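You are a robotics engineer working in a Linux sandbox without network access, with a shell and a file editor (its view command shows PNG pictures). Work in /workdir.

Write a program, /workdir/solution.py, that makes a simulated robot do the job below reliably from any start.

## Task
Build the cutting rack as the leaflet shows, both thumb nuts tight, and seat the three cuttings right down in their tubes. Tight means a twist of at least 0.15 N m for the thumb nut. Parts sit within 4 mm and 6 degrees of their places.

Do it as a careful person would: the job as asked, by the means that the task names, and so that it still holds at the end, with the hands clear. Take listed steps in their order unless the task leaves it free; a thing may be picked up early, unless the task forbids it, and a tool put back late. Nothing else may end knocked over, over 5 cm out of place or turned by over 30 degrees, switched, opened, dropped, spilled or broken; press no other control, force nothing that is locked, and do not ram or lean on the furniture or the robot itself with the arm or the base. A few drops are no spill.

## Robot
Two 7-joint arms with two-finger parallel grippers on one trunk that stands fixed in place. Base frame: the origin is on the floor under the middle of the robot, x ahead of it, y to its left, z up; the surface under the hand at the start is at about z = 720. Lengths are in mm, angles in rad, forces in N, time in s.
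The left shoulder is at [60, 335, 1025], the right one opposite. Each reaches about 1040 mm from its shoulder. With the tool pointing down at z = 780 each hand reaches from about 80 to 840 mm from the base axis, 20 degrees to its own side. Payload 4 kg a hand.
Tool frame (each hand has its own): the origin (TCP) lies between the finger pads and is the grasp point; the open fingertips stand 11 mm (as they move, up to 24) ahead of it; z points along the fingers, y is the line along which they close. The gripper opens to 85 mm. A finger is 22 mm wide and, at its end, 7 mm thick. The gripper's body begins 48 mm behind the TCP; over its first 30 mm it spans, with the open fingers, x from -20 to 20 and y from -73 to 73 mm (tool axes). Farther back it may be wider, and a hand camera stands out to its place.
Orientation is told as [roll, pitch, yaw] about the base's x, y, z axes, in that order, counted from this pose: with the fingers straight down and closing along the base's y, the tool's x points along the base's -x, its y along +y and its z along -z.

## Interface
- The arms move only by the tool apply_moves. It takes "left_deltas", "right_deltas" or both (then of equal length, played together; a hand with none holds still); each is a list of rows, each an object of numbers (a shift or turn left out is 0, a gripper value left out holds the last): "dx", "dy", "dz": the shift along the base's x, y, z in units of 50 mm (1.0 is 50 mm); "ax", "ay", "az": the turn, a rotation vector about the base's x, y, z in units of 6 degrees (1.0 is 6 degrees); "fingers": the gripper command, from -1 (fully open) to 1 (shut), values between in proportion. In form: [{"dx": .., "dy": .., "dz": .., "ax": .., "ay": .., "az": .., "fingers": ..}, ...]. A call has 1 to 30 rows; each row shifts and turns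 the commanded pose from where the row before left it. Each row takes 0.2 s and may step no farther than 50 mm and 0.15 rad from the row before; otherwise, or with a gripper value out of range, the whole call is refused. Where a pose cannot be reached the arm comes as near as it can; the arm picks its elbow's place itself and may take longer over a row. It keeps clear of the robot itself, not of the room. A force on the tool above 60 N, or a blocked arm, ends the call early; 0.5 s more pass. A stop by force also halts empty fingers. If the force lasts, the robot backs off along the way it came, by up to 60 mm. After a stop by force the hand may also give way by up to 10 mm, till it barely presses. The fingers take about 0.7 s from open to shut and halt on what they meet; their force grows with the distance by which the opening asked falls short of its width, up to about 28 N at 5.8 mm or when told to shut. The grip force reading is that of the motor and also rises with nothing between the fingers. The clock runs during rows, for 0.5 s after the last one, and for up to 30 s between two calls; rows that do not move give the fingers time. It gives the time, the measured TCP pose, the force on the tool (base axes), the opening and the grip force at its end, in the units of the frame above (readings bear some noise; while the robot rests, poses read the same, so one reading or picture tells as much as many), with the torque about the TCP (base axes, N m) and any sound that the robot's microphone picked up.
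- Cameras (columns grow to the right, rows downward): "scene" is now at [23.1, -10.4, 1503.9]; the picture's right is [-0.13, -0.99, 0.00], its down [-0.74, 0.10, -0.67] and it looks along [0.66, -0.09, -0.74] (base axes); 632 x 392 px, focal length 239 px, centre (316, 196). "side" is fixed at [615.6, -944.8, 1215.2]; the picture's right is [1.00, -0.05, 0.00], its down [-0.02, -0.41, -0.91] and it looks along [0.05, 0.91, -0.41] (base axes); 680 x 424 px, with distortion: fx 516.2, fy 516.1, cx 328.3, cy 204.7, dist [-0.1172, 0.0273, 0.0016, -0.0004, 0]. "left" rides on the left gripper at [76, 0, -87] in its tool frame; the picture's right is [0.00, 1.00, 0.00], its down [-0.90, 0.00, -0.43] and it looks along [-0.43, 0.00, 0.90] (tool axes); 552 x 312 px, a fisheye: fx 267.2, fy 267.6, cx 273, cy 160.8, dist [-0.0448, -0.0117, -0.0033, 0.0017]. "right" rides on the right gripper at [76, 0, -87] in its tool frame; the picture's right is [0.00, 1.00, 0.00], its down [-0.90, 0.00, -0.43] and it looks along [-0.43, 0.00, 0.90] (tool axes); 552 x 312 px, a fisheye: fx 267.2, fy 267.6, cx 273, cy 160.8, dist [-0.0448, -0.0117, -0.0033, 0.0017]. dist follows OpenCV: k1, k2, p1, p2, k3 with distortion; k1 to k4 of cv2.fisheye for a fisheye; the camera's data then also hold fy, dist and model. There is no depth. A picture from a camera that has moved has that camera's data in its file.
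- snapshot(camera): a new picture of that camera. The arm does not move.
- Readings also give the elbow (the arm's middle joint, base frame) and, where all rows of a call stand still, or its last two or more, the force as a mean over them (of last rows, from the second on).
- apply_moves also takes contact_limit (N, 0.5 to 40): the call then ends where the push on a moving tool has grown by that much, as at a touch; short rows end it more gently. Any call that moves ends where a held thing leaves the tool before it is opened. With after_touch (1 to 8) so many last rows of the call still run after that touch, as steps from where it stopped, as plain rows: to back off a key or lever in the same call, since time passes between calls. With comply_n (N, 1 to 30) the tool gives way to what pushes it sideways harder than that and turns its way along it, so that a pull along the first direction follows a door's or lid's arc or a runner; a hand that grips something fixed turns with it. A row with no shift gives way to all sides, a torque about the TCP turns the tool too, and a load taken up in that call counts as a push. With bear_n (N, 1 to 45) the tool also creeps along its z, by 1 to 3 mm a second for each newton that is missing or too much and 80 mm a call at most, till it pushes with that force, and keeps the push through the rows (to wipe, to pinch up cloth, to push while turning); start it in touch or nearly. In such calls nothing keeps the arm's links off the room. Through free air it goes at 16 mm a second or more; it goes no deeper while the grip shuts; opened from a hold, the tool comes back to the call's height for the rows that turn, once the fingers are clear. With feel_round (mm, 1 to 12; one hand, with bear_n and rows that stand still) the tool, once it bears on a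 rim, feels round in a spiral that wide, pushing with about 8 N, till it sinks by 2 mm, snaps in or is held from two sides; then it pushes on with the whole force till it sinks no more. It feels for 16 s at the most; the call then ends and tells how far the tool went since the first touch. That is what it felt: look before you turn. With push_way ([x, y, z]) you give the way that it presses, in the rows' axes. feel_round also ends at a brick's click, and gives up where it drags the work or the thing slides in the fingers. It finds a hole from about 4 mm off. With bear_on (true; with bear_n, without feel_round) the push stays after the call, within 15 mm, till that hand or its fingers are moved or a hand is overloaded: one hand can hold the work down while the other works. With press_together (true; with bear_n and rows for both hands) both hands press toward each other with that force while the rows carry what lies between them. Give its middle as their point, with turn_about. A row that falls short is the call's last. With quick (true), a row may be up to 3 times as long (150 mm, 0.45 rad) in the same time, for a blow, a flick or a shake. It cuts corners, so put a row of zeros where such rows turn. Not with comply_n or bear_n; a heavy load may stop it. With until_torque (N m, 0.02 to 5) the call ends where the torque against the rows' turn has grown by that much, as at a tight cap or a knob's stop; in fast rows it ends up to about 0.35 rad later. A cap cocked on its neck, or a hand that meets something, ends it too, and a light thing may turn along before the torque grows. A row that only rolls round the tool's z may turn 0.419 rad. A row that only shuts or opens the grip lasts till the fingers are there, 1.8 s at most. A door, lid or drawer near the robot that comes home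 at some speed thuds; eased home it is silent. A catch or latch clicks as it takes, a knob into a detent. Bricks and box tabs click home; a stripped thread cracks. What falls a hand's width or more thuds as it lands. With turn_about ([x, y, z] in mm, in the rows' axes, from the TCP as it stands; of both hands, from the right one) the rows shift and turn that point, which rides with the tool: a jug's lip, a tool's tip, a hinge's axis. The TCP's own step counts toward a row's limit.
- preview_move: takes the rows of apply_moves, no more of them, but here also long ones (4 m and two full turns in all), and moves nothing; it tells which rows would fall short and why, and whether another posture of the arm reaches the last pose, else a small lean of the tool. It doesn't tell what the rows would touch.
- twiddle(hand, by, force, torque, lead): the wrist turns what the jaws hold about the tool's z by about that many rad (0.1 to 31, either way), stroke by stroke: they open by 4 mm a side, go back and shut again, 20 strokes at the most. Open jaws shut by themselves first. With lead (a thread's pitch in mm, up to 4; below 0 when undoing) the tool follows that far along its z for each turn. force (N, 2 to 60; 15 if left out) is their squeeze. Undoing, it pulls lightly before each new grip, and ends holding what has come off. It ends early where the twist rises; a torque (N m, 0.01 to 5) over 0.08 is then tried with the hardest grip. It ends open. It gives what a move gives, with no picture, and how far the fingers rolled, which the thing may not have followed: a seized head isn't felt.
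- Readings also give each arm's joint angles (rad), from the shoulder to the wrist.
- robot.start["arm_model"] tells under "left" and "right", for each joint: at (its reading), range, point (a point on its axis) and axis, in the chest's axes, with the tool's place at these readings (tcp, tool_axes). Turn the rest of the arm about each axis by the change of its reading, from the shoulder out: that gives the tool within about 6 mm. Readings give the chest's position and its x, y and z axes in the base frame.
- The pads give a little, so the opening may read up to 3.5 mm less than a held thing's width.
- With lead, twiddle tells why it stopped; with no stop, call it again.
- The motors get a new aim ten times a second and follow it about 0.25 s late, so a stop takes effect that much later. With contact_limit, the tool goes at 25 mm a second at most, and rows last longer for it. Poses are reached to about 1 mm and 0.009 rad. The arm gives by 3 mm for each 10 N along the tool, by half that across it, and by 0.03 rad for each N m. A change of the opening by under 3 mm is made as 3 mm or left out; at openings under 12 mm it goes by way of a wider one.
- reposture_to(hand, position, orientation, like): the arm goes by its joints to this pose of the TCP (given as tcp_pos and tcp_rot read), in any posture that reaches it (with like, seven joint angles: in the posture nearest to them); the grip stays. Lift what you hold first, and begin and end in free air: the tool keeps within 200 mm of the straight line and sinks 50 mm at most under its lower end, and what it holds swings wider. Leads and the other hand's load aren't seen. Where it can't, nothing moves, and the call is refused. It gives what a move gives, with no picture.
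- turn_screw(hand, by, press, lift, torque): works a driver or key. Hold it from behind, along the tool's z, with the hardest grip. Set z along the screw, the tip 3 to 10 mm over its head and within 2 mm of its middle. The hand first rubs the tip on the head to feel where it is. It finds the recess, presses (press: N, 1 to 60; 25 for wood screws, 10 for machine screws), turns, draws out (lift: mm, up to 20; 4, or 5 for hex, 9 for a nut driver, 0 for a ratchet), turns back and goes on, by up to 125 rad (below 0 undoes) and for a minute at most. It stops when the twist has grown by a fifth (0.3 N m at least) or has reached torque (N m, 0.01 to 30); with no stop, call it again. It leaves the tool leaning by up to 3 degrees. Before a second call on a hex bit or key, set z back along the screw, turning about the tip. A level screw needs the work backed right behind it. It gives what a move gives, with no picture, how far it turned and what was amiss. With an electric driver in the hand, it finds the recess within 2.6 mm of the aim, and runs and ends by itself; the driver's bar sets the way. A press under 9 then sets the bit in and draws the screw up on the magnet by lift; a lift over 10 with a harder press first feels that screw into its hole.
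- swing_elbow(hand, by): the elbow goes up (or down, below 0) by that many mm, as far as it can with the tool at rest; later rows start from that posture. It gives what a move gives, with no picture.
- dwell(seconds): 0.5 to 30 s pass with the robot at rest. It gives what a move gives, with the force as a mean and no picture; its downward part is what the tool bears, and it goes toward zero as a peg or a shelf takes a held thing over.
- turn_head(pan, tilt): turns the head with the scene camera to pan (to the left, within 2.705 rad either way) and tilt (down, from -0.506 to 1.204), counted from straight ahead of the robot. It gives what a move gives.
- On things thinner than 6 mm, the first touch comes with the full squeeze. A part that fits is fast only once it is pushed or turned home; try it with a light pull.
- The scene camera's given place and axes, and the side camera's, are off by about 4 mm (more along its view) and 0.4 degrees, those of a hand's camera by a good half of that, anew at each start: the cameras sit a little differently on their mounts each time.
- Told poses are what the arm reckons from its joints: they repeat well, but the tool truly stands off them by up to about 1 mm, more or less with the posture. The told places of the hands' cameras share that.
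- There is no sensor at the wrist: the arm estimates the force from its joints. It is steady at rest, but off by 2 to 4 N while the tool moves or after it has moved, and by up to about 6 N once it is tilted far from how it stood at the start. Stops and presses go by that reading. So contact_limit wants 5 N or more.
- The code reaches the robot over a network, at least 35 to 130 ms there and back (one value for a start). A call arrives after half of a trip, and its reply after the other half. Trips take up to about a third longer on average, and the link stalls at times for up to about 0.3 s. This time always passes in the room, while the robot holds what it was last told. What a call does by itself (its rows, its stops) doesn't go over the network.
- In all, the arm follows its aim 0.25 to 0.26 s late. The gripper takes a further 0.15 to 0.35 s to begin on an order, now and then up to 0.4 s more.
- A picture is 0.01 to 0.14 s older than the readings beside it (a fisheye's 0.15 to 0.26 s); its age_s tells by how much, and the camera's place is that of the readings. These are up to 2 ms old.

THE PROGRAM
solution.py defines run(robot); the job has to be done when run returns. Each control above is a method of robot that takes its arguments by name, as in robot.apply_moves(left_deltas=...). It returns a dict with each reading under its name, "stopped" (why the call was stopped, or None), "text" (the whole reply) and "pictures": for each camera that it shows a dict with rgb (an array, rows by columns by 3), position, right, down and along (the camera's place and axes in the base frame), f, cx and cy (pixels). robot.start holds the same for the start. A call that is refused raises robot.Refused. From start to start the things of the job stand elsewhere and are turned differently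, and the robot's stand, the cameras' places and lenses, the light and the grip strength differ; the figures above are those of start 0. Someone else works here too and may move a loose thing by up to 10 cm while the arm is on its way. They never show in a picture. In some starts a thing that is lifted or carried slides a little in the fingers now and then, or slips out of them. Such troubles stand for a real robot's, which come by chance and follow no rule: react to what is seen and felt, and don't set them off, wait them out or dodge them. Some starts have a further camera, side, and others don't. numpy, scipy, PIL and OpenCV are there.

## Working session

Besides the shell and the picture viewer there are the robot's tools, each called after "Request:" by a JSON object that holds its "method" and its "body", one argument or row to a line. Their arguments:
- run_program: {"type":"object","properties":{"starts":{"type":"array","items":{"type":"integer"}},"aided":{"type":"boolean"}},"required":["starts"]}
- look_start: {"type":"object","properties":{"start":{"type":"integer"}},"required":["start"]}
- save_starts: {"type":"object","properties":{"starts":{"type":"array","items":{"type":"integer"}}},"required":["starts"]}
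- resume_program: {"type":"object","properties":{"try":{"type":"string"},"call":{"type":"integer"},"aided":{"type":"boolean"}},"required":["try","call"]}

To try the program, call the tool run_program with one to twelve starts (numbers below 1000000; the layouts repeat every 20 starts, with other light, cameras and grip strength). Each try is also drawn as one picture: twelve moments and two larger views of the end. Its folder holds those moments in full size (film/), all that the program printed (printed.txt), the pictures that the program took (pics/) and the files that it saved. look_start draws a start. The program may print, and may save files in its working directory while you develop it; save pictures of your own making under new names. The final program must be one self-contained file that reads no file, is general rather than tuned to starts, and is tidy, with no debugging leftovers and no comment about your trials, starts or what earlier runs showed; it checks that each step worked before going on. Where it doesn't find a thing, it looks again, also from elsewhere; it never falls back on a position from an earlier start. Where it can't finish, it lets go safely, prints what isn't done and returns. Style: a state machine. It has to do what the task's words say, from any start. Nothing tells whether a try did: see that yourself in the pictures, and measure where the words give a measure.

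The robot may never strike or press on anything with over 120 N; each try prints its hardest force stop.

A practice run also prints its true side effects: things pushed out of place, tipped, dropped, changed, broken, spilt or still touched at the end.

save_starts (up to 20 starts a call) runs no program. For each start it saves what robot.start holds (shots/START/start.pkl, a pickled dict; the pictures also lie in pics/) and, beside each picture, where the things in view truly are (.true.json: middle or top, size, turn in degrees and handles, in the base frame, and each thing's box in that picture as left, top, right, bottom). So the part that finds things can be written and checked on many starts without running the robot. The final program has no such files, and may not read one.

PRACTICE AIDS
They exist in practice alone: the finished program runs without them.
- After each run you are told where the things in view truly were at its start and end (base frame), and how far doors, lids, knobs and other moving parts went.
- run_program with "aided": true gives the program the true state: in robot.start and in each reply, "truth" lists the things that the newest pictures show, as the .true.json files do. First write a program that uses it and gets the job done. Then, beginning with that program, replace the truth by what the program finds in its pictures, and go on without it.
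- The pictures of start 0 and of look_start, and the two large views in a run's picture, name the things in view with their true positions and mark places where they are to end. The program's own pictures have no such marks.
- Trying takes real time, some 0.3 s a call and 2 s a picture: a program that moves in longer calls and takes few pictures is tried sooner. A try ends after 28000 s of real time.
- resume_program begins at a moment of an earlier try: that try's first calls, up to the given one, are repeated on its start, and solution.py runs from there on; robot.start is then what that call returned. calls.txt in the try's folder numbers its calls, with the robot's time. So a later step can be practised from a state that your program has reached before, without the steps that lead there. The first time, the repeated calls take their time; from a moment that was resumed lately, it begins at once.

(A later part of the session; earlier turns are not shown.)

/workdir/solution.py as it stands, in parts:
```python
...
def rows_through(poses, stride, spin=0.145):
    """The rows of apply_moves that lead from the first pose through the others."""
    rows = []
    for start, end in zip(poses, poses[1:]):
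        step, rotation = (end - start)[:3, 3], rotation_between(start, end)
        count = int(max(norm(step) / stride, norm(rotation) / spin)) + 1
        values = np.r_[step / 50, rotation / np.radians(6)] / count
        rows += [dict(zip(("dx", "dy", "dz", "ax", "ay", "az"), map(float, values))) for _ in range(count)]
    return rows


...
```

Request:
{"method": "run_program", "body": {
  "starts": [224,225,226,227,228,229,230,231,232,233,234,235],
  "aided": false
}}

```text
start 224: the program ran to its end; ended at 1052 s after 380 calls; force stops 0; side effects: none; picture: runs/052_start224/film.png
truly, at the start (base frame, mm): rack upright middle [703.0, 235.0, 777.0], turned -90.0 degrees; rack upright middle [703.0, 160.0, 777.0], turned -90.0 degrees; tube rail middle [848.0, -75.0, 749.0], turned -90.0 degrees; rooting tube middle [698.0, -290.0, 778.0], turned -90.0 degrees; rooting tube middle [698.0, -359.0, 778.0], turned -90.0 degrees; rooting tube middle [698.0, -428.0, 778.0], turned -90.0 degrees; ivy cutting middle [612.0, -363.0, 779.0], turned -90.0 degrees; nerve plant cutting middle [613.0, -432.0, 775.0], turned -90.0 degrees; peperomia cutting middle [615.0, -296.0, 780.0], turned -90.0 degrees; thumb nut middle [608.0, 235.0, 739.0], turned -90.0 degrees; thumb nut middle [608.0, 160.0, 739.0], turned -90.0 degrees; cutting rack base middle [718.0, -75.0, 742.0], turned -90.0 degrees; cutting rack board middle [728.0, -75.0, 749.0], turned -90.0 degrees
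truly, at the end (base frame, mm): rack upright middle [718.0, 15.0, 783.0], turned -91.0 degrees; rack upright middle [718.0, -164.0, 783.0], turned -91.0 degrees; tube rail middle [718.0, -74.0, 815.0], turned -90.0 degrees; rooting tube middle [718.0, -28.0, 793.0], turned -75.0 degrees; rooting tube middle [718.0, -74.0, 793.0], turned -60.0 degrees; rooting tube middle [719.0, -120.0, 793.0], turned -60.0 degrees; ivy cutting middle [717.0, -27.0, 839.0], turned -91.0 degrees; nerve plant cutting middle [717.0, -74.0, 835.0], turned -89.0 degrees; peperomia cutting middle [721.0, -120.0, 840.0], turned -69.0 degrees; thumb nut middle [718.0, 15.0, 827.0], turned -131.0 degrees; thumb nut middle [718.0, -164.0, 827.0], turned -125.0 degrees
right thumb nut: the part slipped out of the fingers
right thumb nut: stands up to 0.35 N m
left thumb nut: stands up to 0.37 N m
The rack is built, both nuts are tight and the cuttings are seated.

start 225: the program ran to its end; ended at 951 s after 328 calls; force stops 0; side effects: none; picture: runs/052_start225/film.png
truly, at the start (base frame, mm): rack upright middle [703.0, 235.0, 777.0], turned -90.0 degrees; rack upright middle [703.0, 160.0, 777.0], turned -90.0 degrees; tube rail middle [848.0, -75.0, 749.0], turned -90.0 degrees; rooting tube middle [698.0, -290.0, 778.0], turned -90.0 degrees; rooting tube middle [698.0, -359.0, 778.0], turned -90.0 degrees; rooting tube middle [698.0, -428.0, 778.0], turned -90.0 degrees; ivy cutting middle [612.0, -363.0, 779.0], turned -90.0 degrees; nerve plant cutting middle [613.0, -432.0, 775.0], turned -90.0 degrees; peperomia cutting middle [615.0, -296.0, 780.0], turned -90.0 degrees; thumb nut middle [608.0, 235.0, 739.0], turned -90.0 degrees; thumb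 nut middle [608.0, 160.0, 739.0], turned -90.0 degrees; cutting rack base middle [718.0, -75.0, 742.0], turned -90.0 degrees; cutting rack board middle [728.0, -75.0, 749.0], turned -90.0 degrees
truly, at the end (base frame, mm): rack upright middle [718.0, 14.0, 784.0], turned -91.0 degrees; rack upright middle [719.0, -166.0, 784.0], turned -91.0 degrees; tube rail middle [718.0, -76.0, 815.0], turned -90.0 degrees; rooting tube middle [719.0, -30.0, 793.0], turned -74.0 degrees; rooting tube middle [719.0, -76.0, 793.0], turned -50.0 degrees; rooting tube middle [719.0, -121.0, 793.0], turned -59.0 degrees; ivy cutting middle [718.0, -28.0, 839.0], turned -88.0 degrees; nerve plant cutting middle [719.0, -75.0, 835.0], turned -90.0 degrees; peperomia cutting middle [722.0, -120.0, 840.0], turned -68.0 degrees; thumb nut middle [718.0, 14.0, 828.0], turned -133.0 degrees; thumb nut middle [719.0, -166.0, 827.0], turned -150.0 degrees
right thumb nut: stands up to 0.32 N m
left thumb nut: stands up to 0.30 N m
The rack is built, both nuts are tight and the cuttings are seated.

start 226: the program ran to its end; ended at 944 s after 327 calls; force stops 0; side effects: none; picture: runs/052_start226/film.png
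truly, at the start (base frame, mm): rack upright middle [703.0, 235.0, 777.0], turned -90.0 degrees; rack upright middle [703.0, 160.0, 777.0], turned -90.0 degrees; tube rail middle [848.0, -75.0, 749.0], turned -90.0 degrees; rooting tube middle [698.0, -290.0, 778.0], turned -90.0 degrees; rooting tube middle [698.0, -359.0, 778.0], turned -90.0 degrees; rooting tube middle [698.0, -428.0, 778.0], turned -90.0 degrees; ivy cutting middle [612.0, -363.0, 779.0], turned -90.0 degrees; nerve plant cutting middle [613.0, -432.0, 775.0], turned -90.0 degrees; peperomia cutting middle [615.0, -296.0, 780.0], turned -90.0 degrees; thumb nut middle [608.0, 235.0, 739.0], turned -90.0 degrees; thumb nut middle [608.0, 160.0, 739.0], turned -90.0 degrees; cutting rack base middle [718.0, -75.0, 742.0], turned -90.0 degrees; cutting rack board middle [728.0, -75.0, 749.0], turned -90.0 degrees
truly, at the end (base frame, mm): rack upright middle [717.0, 14.0, 783.0], turned -91.0 degrees; rack upright middle [718.0, -165.0, 783.0], turned -91.0 degrees; tube rail middle [717.0, -76.0, 815.0], turned -90.0 degrees; rooting tube middle [716.0, -29.0, 793.0], turned -75.0 degrees; rooting tube middle [717.0, -76.0, 793.0], turned -51.0 degrees; rooting tube middle [718.0, -122.0, 793.0], turned -53.0 degrees; ivy cutting middle [716.0, -27.0, 839.0], turned -90.0 degrees; nerve plant cutting middle [717.0, -75.0, 835.0], turned -89.0 degrees; peperomia cutting middle [720.0, -120.0, 840.0], turned -66.0 degrees; thumb nut middle [717.0, 14.0, 827.0], turned -132.0 degrees; thumb nut middle [718.0, -165.0, 827.0], turned -151.0 degrees
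right thumb nut: stands up to 0.22 N m
left thumb nut: stands up to 0.30 N m
The rack is built, both nuts are tight and the cuttings are seated.

start 227: the program ran to its end; ended at 897 s after 320 calls; force stops 0; side effects: none; picture: runs/052_start227/film.png
truly, at the start (base frame, mm): rack upright middle [703.0, 235.0, 777.0], turned -90.0 degrees; rack upright middle [703.0, 160.0, 777.0], turned -90.0 degrees; tube rail middle [848.0, -75.0, 749.0], turned -90.0 degrees; rooting tube middle [698.0, -290.0, 778.0], turned -90.0 degrees; rooting tube middle [698.0, -359.0, 778.0], turned -90.0 degrees; rooting tube middle [698.0, -428.0, 778.0], turned -90.0 degrees; ivy cutting middle [612.0, -363.0, 779.0], turned -90.0 degrees; nerve plant cutting middle [613.0, -432.0, 775.0], turned -90.0 degrees; peperomia cutting middle [615.0, -296.0, 780.0], turned -90.0 degrees; thumb nut middle [608.0, 235.0, 739.0], turned -90.0 degrees; thumb nut middle [608.0, 160.0, 739.0], turned -90.0 degrees; cutting rack base middle [718.0, -75.0, 742.0], turned -90.0 degrees; cutting rack board middle [728.0, -75.0, 749.0], turned -90.0 degrees
truly, at the end (base frame, mm): rack upright middle [717.0, 15.0, 783.0], turned -90.0 degrees; rack upright middle [718.0, -164.0, 783.0], turned -91.0 degrees; tube rail middle [717.0, -75.0, 815.0], turned -90.0 degrees; rooting tube middle [718.0, -29.0, 793.0], turned -75.0 degrees; rooting tube middle [718.0, -75.0, 793.0], turned -55.0 degrees; rooting tube middle [718.0, -120.0, 793.0], turned -60.0 degrees; ivy cutting middle [717.0, -27.0, 839.0], turned -92.0 degrees; nerve plant cutting middle [717.0, -75.0, 835.0], turned -90.0 degrees; peperomia cutting middle [720.0, -120.0, 840.0], turned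 -67.0 degrees; thumb nut middle [717.0, 15.0, 827.0], turned -140.0 degrees; thumb nut middle [718.0, -164.0, 827.0], turned -126.0 degrees
right thumb nut: stands up to 0.45 N m
left thumb nut: stands up to 0.28 N m
The rack is built, both nuts are tight and the cuttings are seated.

start 228: the program ran to its end; ended at 946 s after 329 calls; force stops 0; side effects: none; picture: runs/052_start228/film.png
truly, at the start (base frame, mm): rack upright middle [703.0, 235.0, 777.0], turned -90.0 degrees; rack upright middle [703.0, 160.0, 777.0], turned -90.0 degrees; tube rail middle [848.0, -75.0, 749.0], turned -90.0 degrees; rooting tube middle [698.0, -290.0, 778.0], turned -90.0 degrees; rooting tube middle [698.0, -359.0, 778.0], turned -90.0 degrees; rooting tube middle [698.0, -428.0, 778.0], turned -90.0 degrees; ivy cutting middle [612.0, -362.0, 779.0], turned -90.0 degrees; nerve plant cutting middle [613.0, -432.0, 775.0], turned -90.0 degrees; peperomia cutting middle [615.0, -295.0, 780.0], turned -90.0 degrees; thumb nut middle [608.0, 235.0, 739.0], turned -90.0 degrees; thumb nut middle [608.0, 160.0, 739.0], turned -90.0 degrees; cutting rack base middle [718.0, -75.0, 742.0], turned -90.0 degrees; cutting rack board middle [728.0, -75.0, 749.0], turned -90.0 degrees
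truly, at the end (base frame, mm): rack upright middle [718.0, 15.0, 783.0], turned -91.0 degrees; rack upright middle [718.0, -164.0, 783.0], turned -91.0 degrees; tube rail middle [718.0, -75.0, 815.0], turned -90.0 degrees; rooting tube middle [718.0, -28.0, 793.0], turned -75.0 degrees; rooting tube middle [718.0, -74.0, 793.0], turned -60.0 degrees; rooting tube middle [719.0, -121.0, 793.0], turned -60.0 degrees; ivy cutting middle [718.0, -26.0, 839.0], turned -92.0 degrees; nerve plant cutting middle [718.0, -73.0, 835.0], turned -89.0 degrees; peperomia cutting middle [721.0, -121.0, 840.0], turned -67.0 degrees; thumb nut middle [718.0, 15.0, 827.0], turned -133.0 degrees; thumb nut middle [718.0, -164.0, 827.0], turned -133.0 degrees
right thumb nut: stands up to 0.25 N m
left thumb nut: stands up to 0.26 N m
The rack is built, both nuts are tight and the cuttings are seated.

start 229: the program ran to its end; ended at 996 s after 348 calls; force stops 0; side effects: none; picture: runs/052_start229/film.png
truly, at the start (base frame, mm): rack upright middle [703.0, 235.0, 777.0], turned -90.0 degrees; rack upright middle [703.0, 160.0, 777.0], turned -90.0 degrees; tube rail middle [848.0, -75.0, 749.0], turned -90.0 degrees; rooting tube middle [698.0, -290.0, 778.0], turned -90.0 degrees; rooting tube middle [698.0, -359.0, 778.0], turned -90.0 degrees; rooting tube middle [698.0, -428.0, 778.0], turned -90.0 degrees; ivy cutting middle [612.0, -363.0, 779.0], turned -90.0 degrees; nerve plant cutting middle [613.0, -432.0, 775.0], turned -90.0 degrees; peperomia cutting middle [615.0, -296.0, 780.0], turned -90.0 degrees; thumb nut middle [608.0, 235.0, 739.0], turned -90.0 degrees; thumb nut middle [608.0, 160.0, 739.0], turned -90.0 degrees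; cutting rack base middle [718.0, -75.0, 742.0], turned -90.0 degrees; cutting rack board middle [728.0, -75.0, 749.0], turned -90.0 degrees
truly, at the end (base frame, mm): rack upright middle [718.0, 14.0, 783.0], turned -91.0 degrees; rack upright middle [719.0, -166.0, 783.0], turned -91.0 degrees; tube rail middle [718.0, -76.0, 815.0], turned -90.0 degrees; rooting tube middle [719.0, -30.0, 793.0], turned -75.0 degrees; rooting tube middle [719.0, -75.0, 793.0], turned -60.0 degrees; rooting tube middle [718.0, -122.0, 793.0], turned -58.0 degrees; ivy cutting middle [718.0, -29.0, 839.0], turned -92.0 degrees; nerve plant cutting middle [719.0, -75.0, 835.0], turned -89.0 degrees; peperomia cutting middle [721.0, -121.0, 840.0], turned -66.0 degrees; thumb nut middle [718.0, 14.0, 827.0], turned -131.0 degrees; thumb nut middle [719.0, -166.0, 827.0], turned -117.0 degrees
right thumb nut: stands up to 0.28 N m
left thumb nut: stands up to 0.33 N m
The rack is built, both nuts are tight and the cuttings are seated.

start 230: the program ran to its end; ended at 1061 s after 393 calls; force stops 0; side effects: none; picture: runs/052_start230/film.png
truly, at the start (base frame, mm): rack upright middle [703.0, 235.0, 777.0], turned -90.0 degrees; rack upright middle [703.0, 160.0, 777.0], turned -90.0 degrees; tube rail middle [848.0, -75.0, 749.0], turned -90.0 degrees; rooting tube middle [698.0, -290.0, 778.0], turned -90.0 degrees; rooting tube middle [698.0, -359.0, 778.0], turned -90.0 degrees; rooting tube middle [698.0, -428.0, 778.0], turned -90.0 degrees; ivy cutting middle [612.0, -363.0, 779.0], turned -90.0 degrees; nerve plant cutting middle [613.0, -432.0, 775.0], turned -90.0 degrees; peperomia cutting middle [615.0, -296.0, 780.0],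 turned -90.0 degrees; thumb nut middle [608.0, 235.0, 739.0], turned -90.0 degrees; thumb nut middle [608.0, 160.0, 739.0], turned -90.0 degrees; cutting rack base middle [718.0, -75.0, 742.0], turned -90.0 degrees; cutting rack board middle [728.0, -75.0, 749.0], turned -90.0 degrees
truly, at the end (base frame, mm): rack upright middle [718.0, 15.0, 784.0], turned -91.0 degrees; rack upright middle [718.0, -164.0, 783.0], turned -91.0 degrees; tube rail middle [718.0, -75.0, 815.0], turned -90.0 degrees; rooting tube middle [718.0, -29.0, 793.0], turned -75.0 degrees; rooting tube middle [718.0, -75.0, 793.0], turned -60.0 degrees; rooting tube middle [718.0, -120.0, 793.0], turned -92.0 degrees; ivy cutting middle [718.0, -28.0, 839.0], turned -90.0 degrees; nerve plant cutting middle [718.0, -74.0, 835.0], turned -89.0 degrees; peperomia cutting middle [720.0, -120.0, 840.0], turned -68.0 degrees; thumb nut middle [718.0, 15.0, 828.0], turned -125.0 degrees; thumb nut middle [718.0, -164.0, 827.0], turned -127.0 degrees
right thumb nut: stands up to 0.33 N m
left thumb nut: stands up to 0.33 N m
The rack is built, both nuts are tight and the cuttings are seated.

start 231: the program ran to its end; ended at 987 s after 345 calls; force stops 0; side effects: none; picture: runs/052_start231/film.png
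truly, at the start (base frame, mm): rack upright middle [703.0, 235.0, 777.0], turned -90.0 degrees; rack upright middle [703.0, 160.0, 777.0], turned -90.0 degrees; tube rail middle [848.0, -75.0, 749.0], turned -90.0 degrees; rooting tube middle [698.0, -290.0, 778.0], turned -90.0 degrees; rooting tube middle [698.0, -359.0, 778.0], turned -90.0 degrees; rooting tube middle [698.0, -428.0, 778.0], turned -90.0 degrees; ivy cutting middle [612.0, -363.0, 779.0], turned -90.0 degrees; nerve plant cutting middle [613.0, -432.0, 775.0], turned -90.0 degrees; peperomia cutting middle [615.0, -296.0, 780.0], turned -90.0 degrees; thumb nut middle [608.0, 235.0, 739.0], turned -90.0 degrees; thumb nut middle [608.0, 160.0, 739.0], turned -90.0 degrees; cutting rack base middle [718.0, -75.0, 742.0], turned -90.0 degrees; cutting rack board middle [728.0, -75.0, 749.0], turned -90.0 degrees
truly, at the end (base frame, mm): rack upright middle [719.0, 15.0, 783.0], turned -91.0 degrees; rack upright middle [717.0, -164.0, 783.0], turned -91.0 degrees; tube rail middle [718.0, -75.0, 815.0], turned -90.0 degrees; rooting tube middle [719.0, -29.0, 793.0], turned -75.0 degrees; rooting tube middle [718.0, -74.0, 793.0], turned -60.0 degrees; rooting tube middle [719.0, -121.0, 793.0], turned -60.0 degrees; ivy cutting middle [719.0, -28.0, 839.0], turned -91.0 degrees; nerve plant cutting middle [718.0, -74.0, 835.0], turned -89.0 degrees; peperomia cutting middle [721.0, -120.0, 840.0], turned -66.0 degrees; thumb nut middle [719.0, 15.0, 827.0], turned -136.0 degrees; thumb nut middle [717.0, -164.0, 827.0], turned -136.0 degrees
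right thumb nut: stands up to 0.30 N m
left thumb nut: stands up to 0.28 N m
The rack is built, both nuts are tight and the cuttings are seated.

start 232: the program ran to its end; ended at 957 s after 340 calls; force stops 0; side effects: none; picture: runs/052_start232/film.png
truly, at the start (base frame, mm): rack upright middle [703.0, 235.0, 777.0], turned -90.0 degrees; rack upright middle [703.0, 160.0, 777.0], turned -90.0 degrees; tube rail middle [848.0, -75.0, 749.0], turned -90.0 degrees; rooting tube middle [698.0, -290.0, 778.0], turned -90.0 degrees; rooting tube middle [698.0, -359.0, 778.0], turned -90.0 degrees; rooting tube middle [698.0, -428.0, 778.0], turned -90.0 degrees; ivy cutting middle [612.0, -363.0, 779.0], turned -90.0 degrees; nerve plant cutting middle [613.0, -432.0, 775.0], turned -90.0 degrees; peperomia cutting middle [615.0, -296.0, 780.0], turned -90.0 degrees; thumb nut middle [608.0, 235.0, 739.0], turned -90.0 degrees; thumb nut middle [608.0, 160.0, 739.0], turned -90.0 degrees; cutting rack base middle [718.0, -75.0, 742.0], turned -90.0 degrees
truly, at the end (base frame, mm): rack upright middle [719.0, 15.0, 783.0], turned -92.0 degrees; rack upright middle [717.0, -166.0, 783.0], turned -92.0 degrees; tube rail middle [718.0, -76.0, 815.0], turned -90.0 degrees; rooting tube middle [718.0, -30.0, 793.0], turned -75.0 degrees; rooting tube middle [718.0, -75.0, 793.0], turned -68.0 degrees; rooting tube middle [718.0, -121.0, 793.0], turned -90.0 degrees; ivy cutting middle [718.0, -28.0, 839.0], turned -91.0 degrees; nerve plant cutting middle [719.0, -74.0, 835.0], turned -86.0 degrees; peperomia cutting middle [720.0, -121.0, 840.0], turned -66.0 degrees; thumb nut middle [719.0, 15.0, 827.0], turned -132.0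 degrees; thumb nut middle [717.0, -166.0, 827.0], turned -132.0 degrees
right thumb nut: stands up to 0.27 N m
left thumb nut: stands up to 0.28 N m
The rack is built, both nuts are tight and the cuttings are seated.

start 233: the program ran to its end; ended at 1050 s after 395 calls; force stops 0; side effects: none; picture: runs/052_start233/film.png
truly, at the start (base frame, mm): rack upright middle [703.0, 235.0, 777.0], turned -90.0 degrees; rack upright middle [703.0, 160.0, 777.0], turned -90.0 degrees; tube rail middle [848.0, -75.0, 749.0], turned -90.0 degrees; rooting tube middle [698.0, -290.0, 778.0], turned -90.0 degrees; rooting tube middle [698.0, -359.0, 778.0], turned -90.0 degrees; rooting tube middle [698.0, -428.0, 778.0], turned -90.0 degrees; ivy cutting middle [612.0, -363.0, 779.0], turned -90.0 degrees; nerve plant cutting middle [613.0, -432.0, 775.0], turned -90.0 degrees; peperomia cutting middle [615.0, -296.0, 780.0], turned -90.0 degrees; thumb nut middle [608.0, 235.0, 739.0], turned -90.0 degrees; thumb nut middle [608.0, 160.0, 739.0], turned -90.0 degrees; cutting rack base middle [718.0, -75.0, 742.0], turned -90.0 degrees; cutting rack board middle [728.0, -75.0, 749.0], turned -90.0 degrees
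truly, at the end (base frame, mm): rack upright middle [718.0, 15.0, 783.0], turned -91.0 degrees; rack upright middle [718.0, -164.0, 783.0], turned -91.0 degrees; tube rail middle [718.0, -75.0, 815.0], turned -90.0 degrees; rooting tube middle [719.0, -29.0, 793.0], turned -75.0 degrees; rooting tube middle [718.0, -76.0, 793.0], turned -60.0 degrees; rooting tube middle [719.0, -121.0, 793.0], turned -60.0 degrees; ivy cutting middle [718.0, -28.0, 839.0], turned -93.0 degrees; nerve plant cutting middle [718.0, -74.0, 835.0], turned -89.0 degrees; peperomia cutting middle [721.0, -121.0, 840.0], turned -67.0 degrees; thumb nut middle [718.0, 15.0, 827.0], turned -150.0 degrees; thumb nut middle [718.0, -164.0, 827.0], turned -115.0 degrees
right thumb nut: stands up to 0.23 N m
left thumb nut: stands up to 0.30 N m
The rack is built, both nuts are tight and the cuttings are seated.

start 234: the program ran to its end; ended at 1298 s after 491 calls; force stops 0; side effects: none; picture: runs/052_start234/film.png
truly, at the start (base frame, mm): rack upright middle [703.0, 235.0, 777.0], turned -90.0 degrees; rack upright middle [703.0, 160.0, 777.0], turned -90.0 degrees; tube rail middle [848.0, -75.0, 749.0], turned -90.0 degrees; rooting tube middle [698.0, -290.0, 778.0], turned -90.0 degrees; rooting tube middle [698.0, -359.0, 778.0], turned -90.0 degrees; rooting tube middle [698.0, -428.0, 778.0], turned -90.0 degrees; ivy cutting middle [612.0, -362.0, 779.0], turned -90.0 degrees; nerve plant cutting middle [613.0, -432.0, 775.0], turned -90.0 degrees; peperomia cutting middle [615.0, -295.0, 780.0], turned -90.0 degrees; thumb nut middle [608.0, 235.0, 739.0], turned -90.0 degrees; thumb nut middle [608.0, 160.0, 739.0], turned -90.0 degrees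; cutting rack base middle [718.0, -75.0, 742.0], turned -90.0 degrees; cutting rack board middle [728.0, -75.0, 749.0], turned -90.0 degrees
truly, at the end (base frame, mm): rack upright middle [719.0, 16.0, 783.0], turned -92.0 degrees; rack upright middle [718.0, -164.0, 783.0], turned -92.0 degrees; tube rail middle [718.0, -75.0, 815.0], turned -90.0 degrees; rooting tube middle [718.0, -29.0, 793.0], turned -75.0 degrees; rooting tube middle [719.0, -74.0, 793.0], turned -69.0 degrees; rooting tube middle [718.0, -120.0, 793.0], turned -90.0 degrees; ivy cutting middle [717.0, -27.0, 839.0], turned -92.0 degrees; nerve plant cutting middle [718.0, -73.0, 835.0], turned -89.0 degrees; peperomia cutting middle [720.0, -120.0, 840.0], turned -66.0 degrees; thumb nut middle [719.0, 16.0, 827.0], turned -120.0 degrees; thumb nut middle [718.0, -164.0, 827.0], turned -123.0 degrees
left upright: the part slipped out of the fingers
right thumb nut: stands up to 0.21 N m
left thumb nut: stands up to 0.23 N m
The rack is built, both nuts are tight and the cuttings are seated.

start 235: the program ran to its end; ended at 855 s after 337 calls; force stops 0; side effects: none; picture: runs/052_start235/film.png
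truly, at the start (base frame, mm): rack upright middle [703.0, 235.0, 777.0], turned -90.0 degrees; rack upright middle [703.0, 160.0, 777.0], turned -90.0 degrees; tube rail middle [848.0, -75.0, 749.0], turned -90.0 degrees; rooting tube middle [698.0, -290.0, 778.0], turned -90.0 degrees; rooting tube middle [698.0, -359.0, 778.0], turned -90.0 degrees; rooting tube middle [698.0, -428.0, 778.0], turned -90.0 degrees; ivy cutting middle [612.0, -363.0, 779.0], turned -90.0 degrees; nerve plant cutting middle [613.0, -432.0, 775.0], turned -90.0 degrees; peperomia cutting middle [615.0, -296.0, 780.0], turned -90.0 degrees; thumb nut middle [608.0, 235.0, 739.0], turned -90.0 degrees; thumb nut middle [608.0, 160.0, 739.0], turned -90.0 degrees
truly, at the end (base frame, mm): rack upright middle [718.0, 15.0, 783.0], turned -90.0 degrees; rack upright middle [724.0, -161.0, 792.0], turned -91.0 degrees; tube rail middle [755.0, -77.0, 791.0], turned -104.0 degrees; rooting tube middle [698.0, -290.0, 778.0], turned -90.0 degrees; rooting tube middle [698.0, -359.0, 778.0], turned -90.0 degrees; rooting tube middle [698.0, -428.0, 778.0], turned -90.0 degrees; ivy cutting middle [612.0, -363.0, 779.0], turned -90.0 degrees; nerve plant cutting middle [613.0, -432.0, 775.0], turned -90.0 degrees; peperomia cutting middle [615.0, -296.0, 780.0], turned -90.0 degrees; thumb nut middle [608.0, 235.0, 739.0], turned -90.0 degrees; thumb nut middle [608.0, 160.0, 739.0], turned -90.0 degrees
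truly, parts that move: clip jar lid turns from 0 (shut) to 220 (open) degrees: 220 at the start, 220 to 220 on the way, 220 at the end
rail: the part slipped out of the fingers
rail: there is no room to take hold of the part
rail: the part lies a little differently
rail: the part does not sit in its place
rail: the part lies a little differently
rail: the fingers shut at 0.0 mm
rail: the part does not go in
rail: the part slipped out of the fingers
rail: a closer look does not show the part
rail: a closer look does not show the part
rail: a closer look does not show the part
rail: a closer look does not show the part
Not done: rail, right thumb nut, left thumb nut, left tube, middle tube, right tube, green cutting, pink cutting, yellow cutting.
```

```bash
cd /workdir; cmp solution.py runs/052_start235/solution.py && cmp solution.py old/solution_052.py && echo same; ls runs/052_start235/pics | grep png | tr '\n' ' '; echo; sed -n 60,400p runs/052_start235/calls.txt | grep -v preview | tr '\n' ';' | sed 's/apply_moves/m/g; s/ s / /g' | cut -c1-5000
```

```text
same
000_left.png 000_right.png 000_scene.png 000_side.png 001_right.png 004_left.png 009_right.png 013_right.png 019_left.png 027_right.png 031_right.png 035_right.png 044_right.png 051_right.png 055_right.png 058_right.png 062_right.png 071_left.png 079_left.png 082_left.png 086_left.png 089_left.png 098_right.png 108_right.png 112_right.png 119_left.png 125_right.png 130_right.png 133_right.png 146_right.png 149_right.png 152_right.png 158_left.png 164_right.png 167_right.png 170_right.png 178_left.png 194_right.png 200_right.png 206_right.png 209_right.png 212_right.png 217_right.png 221_right.png 230_right.png 234_right.png 240_left.png 246_right.png 249_right.png 252_right.png 260_left.png 266_left.png 269_left.png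 272_left.png 278_left.png 284_left.png 289_right.png 292_right.png 296_right.png 299_right.png 302_right.png 306_right.png 309_right.png 312_right.png 317_left.png 323_right.png 326_right.png 329_right.png 332_right.png 335_right.png 338_right.png 344_left.png 348_left.png 352_left.png 356_left.png 359_left.png 365_right.png 368_right.png 371_right.png 374_right.png 377_right.png 
60 122.5 m;62 126.1 m;63 126.2 snapshot;65 128.3 m;66 128.5 snapshot;67 130.0 m;68 132.9 m;69 133.0 snapshot;70 135.1 m;71 136.5 m;72 136.6 snapshot;73 142.3 m;74 143.4 reposture_to;76 144.8 m;78 150.3 m;79 150.4 snapshot;80 151.6 m;81 154.8 m;82 156.7 m;84 158.5 m;85 160.3 m;87 164.5 m;88 164.6 snapshot;90 168.2 m;91 168.3 snapshot;92 172.4 m;93 174.1 reposture_to;94 175.7 m;96 179.2 m;97 179.3 snapshot;98 204.9 m;99 205.9 reposture_to;101 210.6 m;102 210.8 snapshot;104 213.8 m;105 216.0 m;106 216.2 snapshot;108 219.1 m;109 219.2 snapshot;110 242.7 m;111 244.5 m;113 247.6 m;114 250.8 m;115 253.3 m;116 254.8 m;117 256.6 m;119 261.4 m;120 261.6 snapshot;122 264.8 m;123 264.9 snapshot;125 268.1 m;126 268.2 snapshot;127 273.5 m;128 275.6 reposture_to;130 279.4 m;131 279.5 snapshot;132 313.1 m;133 314.0 reposture_to;135 319.1 m;136 319.3 snapshot;138 322.3 m;139 322.4 snapshot;141 325.2 m;142 325.3 snapshot;143 353.1 m;144 354.9 reposture_to;146 356.3 m;148 361.8 m;149 361.9 snapshot;150 363.0 m;151 366.3 m;152 368.2 m;154 371.8 m;155 375.3 m;156 376.5 m;157 378.1 m;158 383.1 m;159 384.1 reposture_to;161 385.5 m;163 390.9 m;164 391.1 snapshot;166 394.2 m;168 395.8 m;169 395.9 snapshot;170 397.0 m;171 400.2 m;172 402.1 m;174 404.5 m;175 404.6 snapshot;176 406.7 m;177 409.9 m;178 410.1 snapshot;179 411.8 m;180 413.4 m;181 413.5 snapshot;184 415.9 m;185 416.0 snapshot;188 418.0 m;189 418.1 snapshot;190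 419.2 m;191 422.4 m;192 424.2 m;193 425.9 m;194 427.5 m;195 428.7 m;197 433.1 m;198 433.2 snapshot;200 436.8 m;201 436.9 snapshot;202 441.0 m;203 442.5 reposture_to;204 443.9 m;206 447.5 m;207 447.6 snapshot;208 474.9 m;209 476.0 reposture_to;211 480.0 m;212 480.1 snapshot;214 483.3 m;215 483.4 snapshot;217 486.2 m;218 486.3 snapshot;219 514.1 m;220 516.0 reposture_to;222 517.4 m;224 523.3 m;225 523.4 snapshot;226 524.6 m;227 527.8 m;228 529.7 m;230 532.1 m;231 532.2 snapshot;233 534.0 m;234 534.2 snapshot;235 536.3 m;236 539.7 m;237 539.8 snapshot;238 542.0 m;239 543.2 m;241 545.4 m;242 545.5 snapshot;243 547.8 m;244 549.2 m;245 551.1 m;247 555.6 m;248 555.7 snapshot;249 559.2 m;250 560.7 reposture_to;252 564.9 m;253 565.0 snapshot;255 568.6 m;256 568.7 snapshot;258 589.8 m;259 589.9 snapshot;261 593.5 m;262 593.6 snapshot;264 596.7 m;265 596.8 snapshot;267 622.9 m;268 623.0 snapshot;270 626.2 m;271 626.3 snapshot;273 629.5 m;274 629.6 snapshot;275 634.9 m;276 635.8 reposture_to;278 639.5 m;279 639.7 snapshot;280 673.3 m;281 674.1 reposture_to;283 677.5 m;284 677.6 snapshot;286 680.2 m;287 680.3 snapshot;289 682.7 m;290 682.9 snapshot;292 700.8 m;293 701.0 snapshot;295 704.1 m;296 704.3 snapshot;298 707.7 m;299 707.8 snapshot;300 712.7 m;301 719.1 reposture_to;303 724.2 m;304 724.3 snapshot;306 758.9 m;307 759.0 snapshot;309 762.6 m;310 764.7 m;311 764.8 snapshot;313 767.8 m;314 769.8 m;315 770.0 snapshot;317 779.0 m;318 779.2 snapshot;319 782.6 m;320 793.0 reposture_to;322 797.1 m;323 797.2 snapshot;325 800.8 m;326 801.0 snapshot;328 825.4 m;329 825.5 snapshot;331 828.7 m;332 828.8 snapshot;334 831.4 m;335 831.5 snapshot;336 853.9 m;337 855.0 reposture_to;
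```

View /workdir/runs/052_start235/film.png

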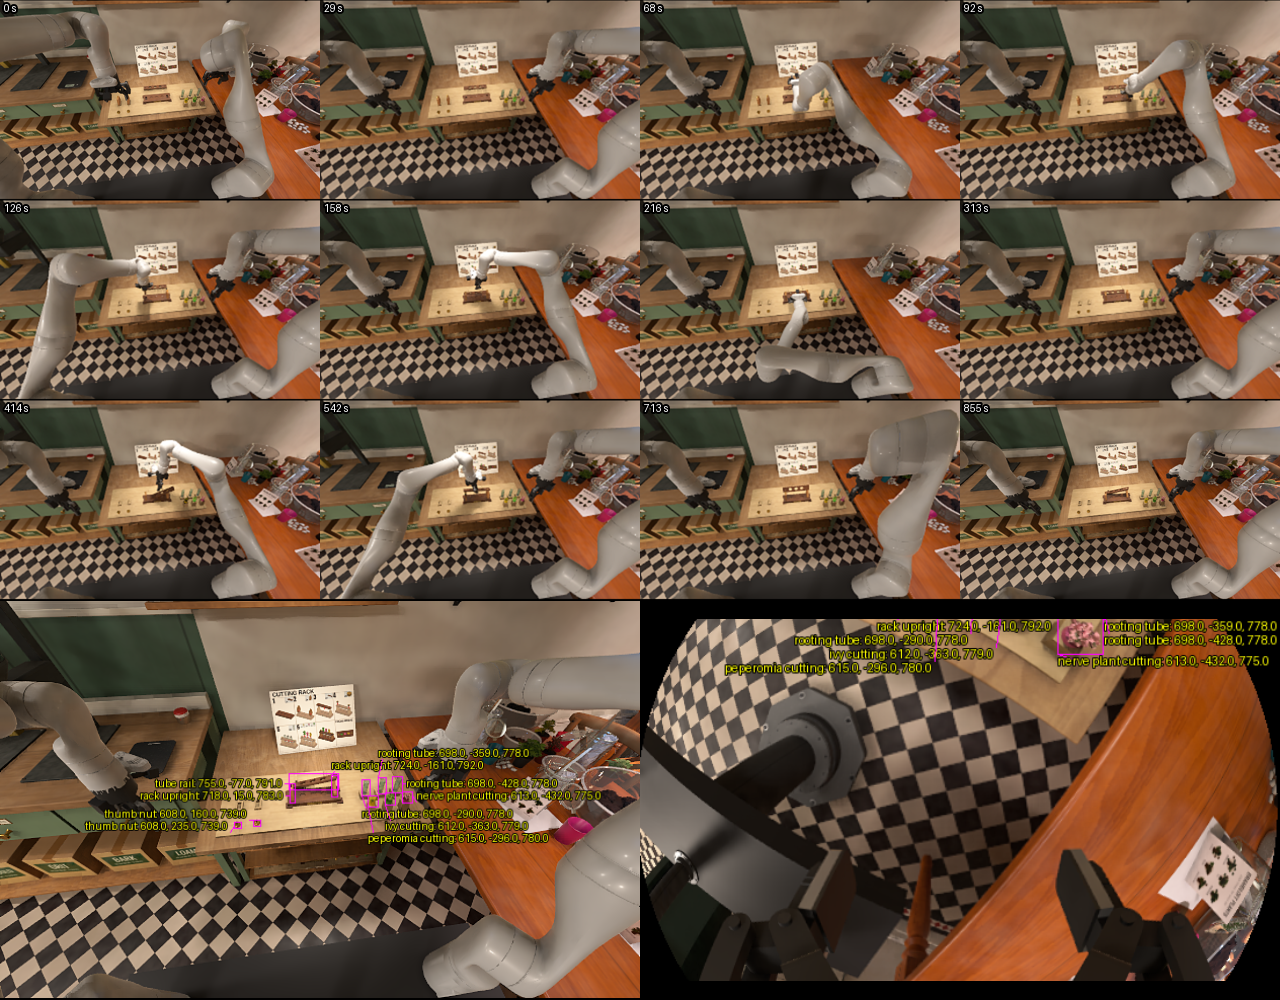

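```bash
cd /workdir; python3 - <<'E'
import cv2,glob,numpy as np
ims=[]
for s in range(224,235):
    f=sorted(glob.glob(f'runs/052_start{s}/pics/*_right.png'))[-2]
    ims.append(cv2.putText(cv2.resize(cv2.imread(f)[80:300,130:430],None,fx=1.4,fy=1.4),str(s),(5,22),0,0.7,(0,0,255),2))
ims.append(np.zeros_like(ims[0]))
cv2.imwrite('v/end052.png',np.vstack([np.hstack(ims[i:i+4]) for i in range(0,12,4)]))
ks=['209_right','221_right','266_left','272_left','278_left','284_left','299_right','302_right','306_right']
ims=[cv2.putText(cv2.imread(f'runs/052_start235/pics/{k}.png'),k,(5,20),0,0.6,(0,0,255),2) for k in ks]
cv2.imwrite('v/s235.png',np.vstack([np.hstack(ims[i:i+3]) for i in range(0,9,3)]))
E
```

```text
(no output)
```

View /workdir/v/end052.png

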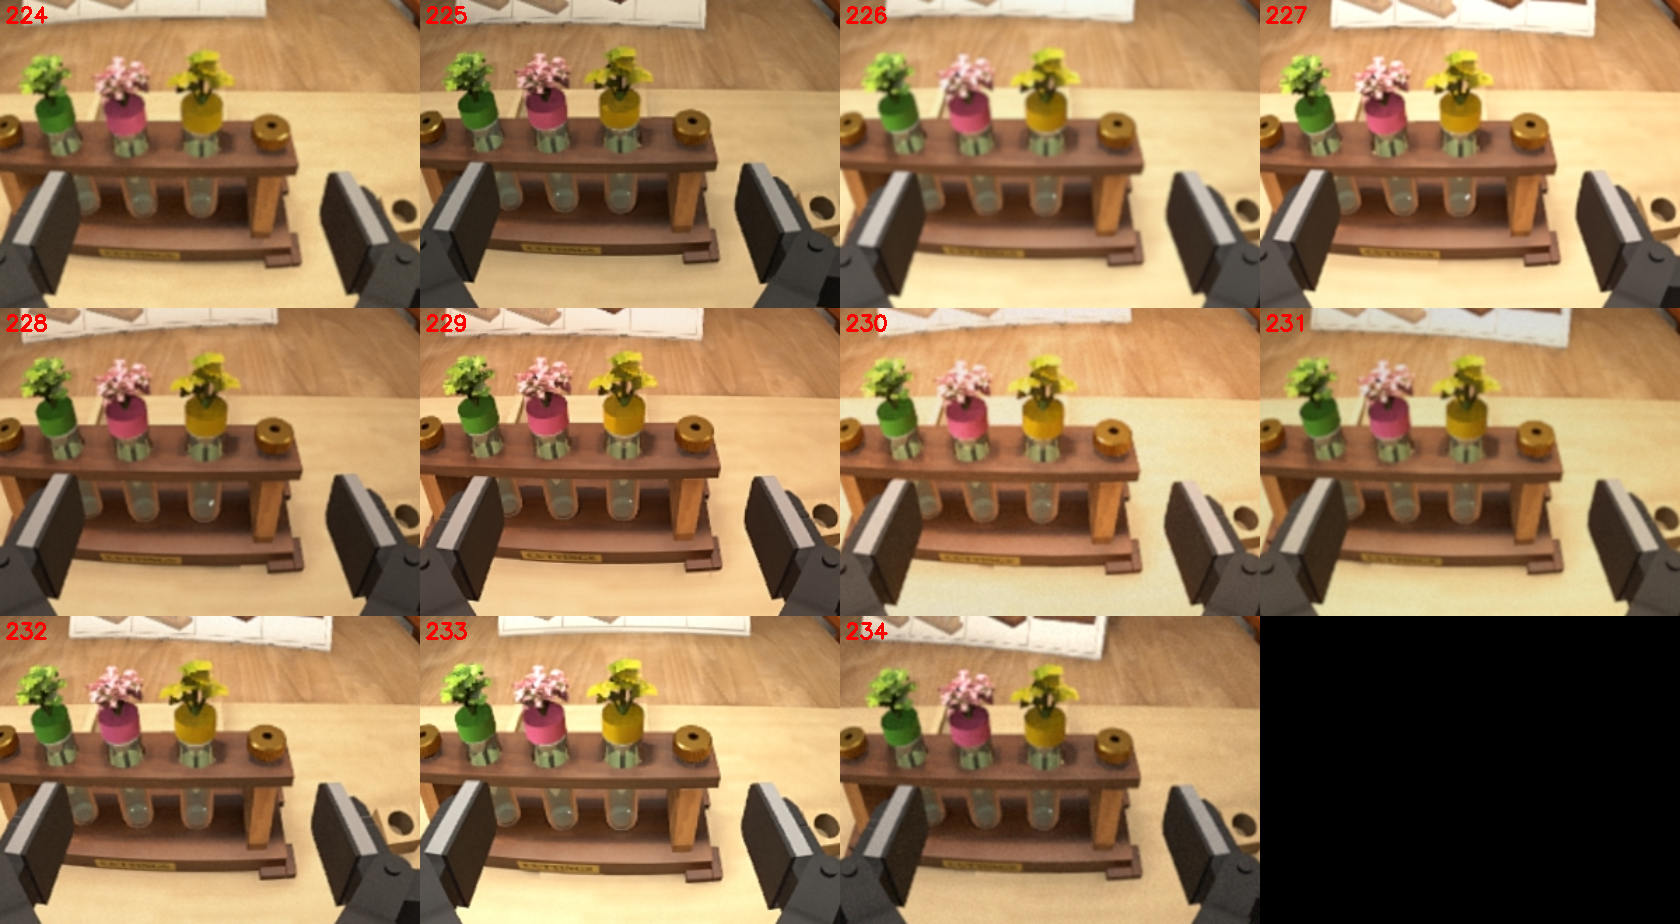

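View /workdir/v/s235.png

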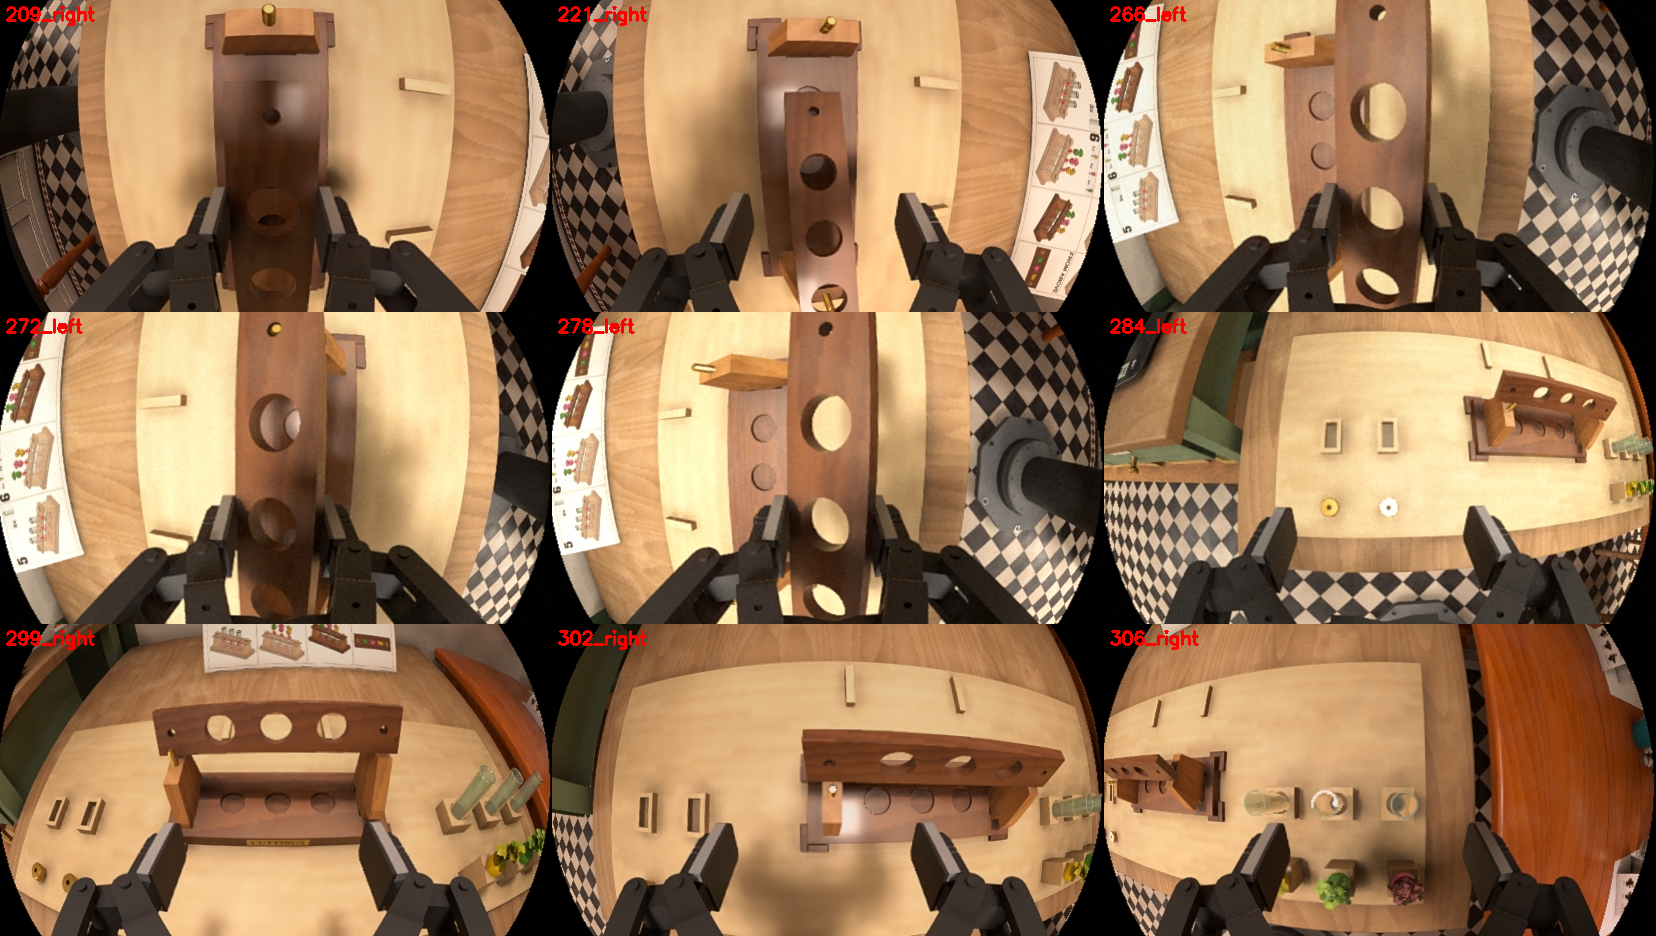

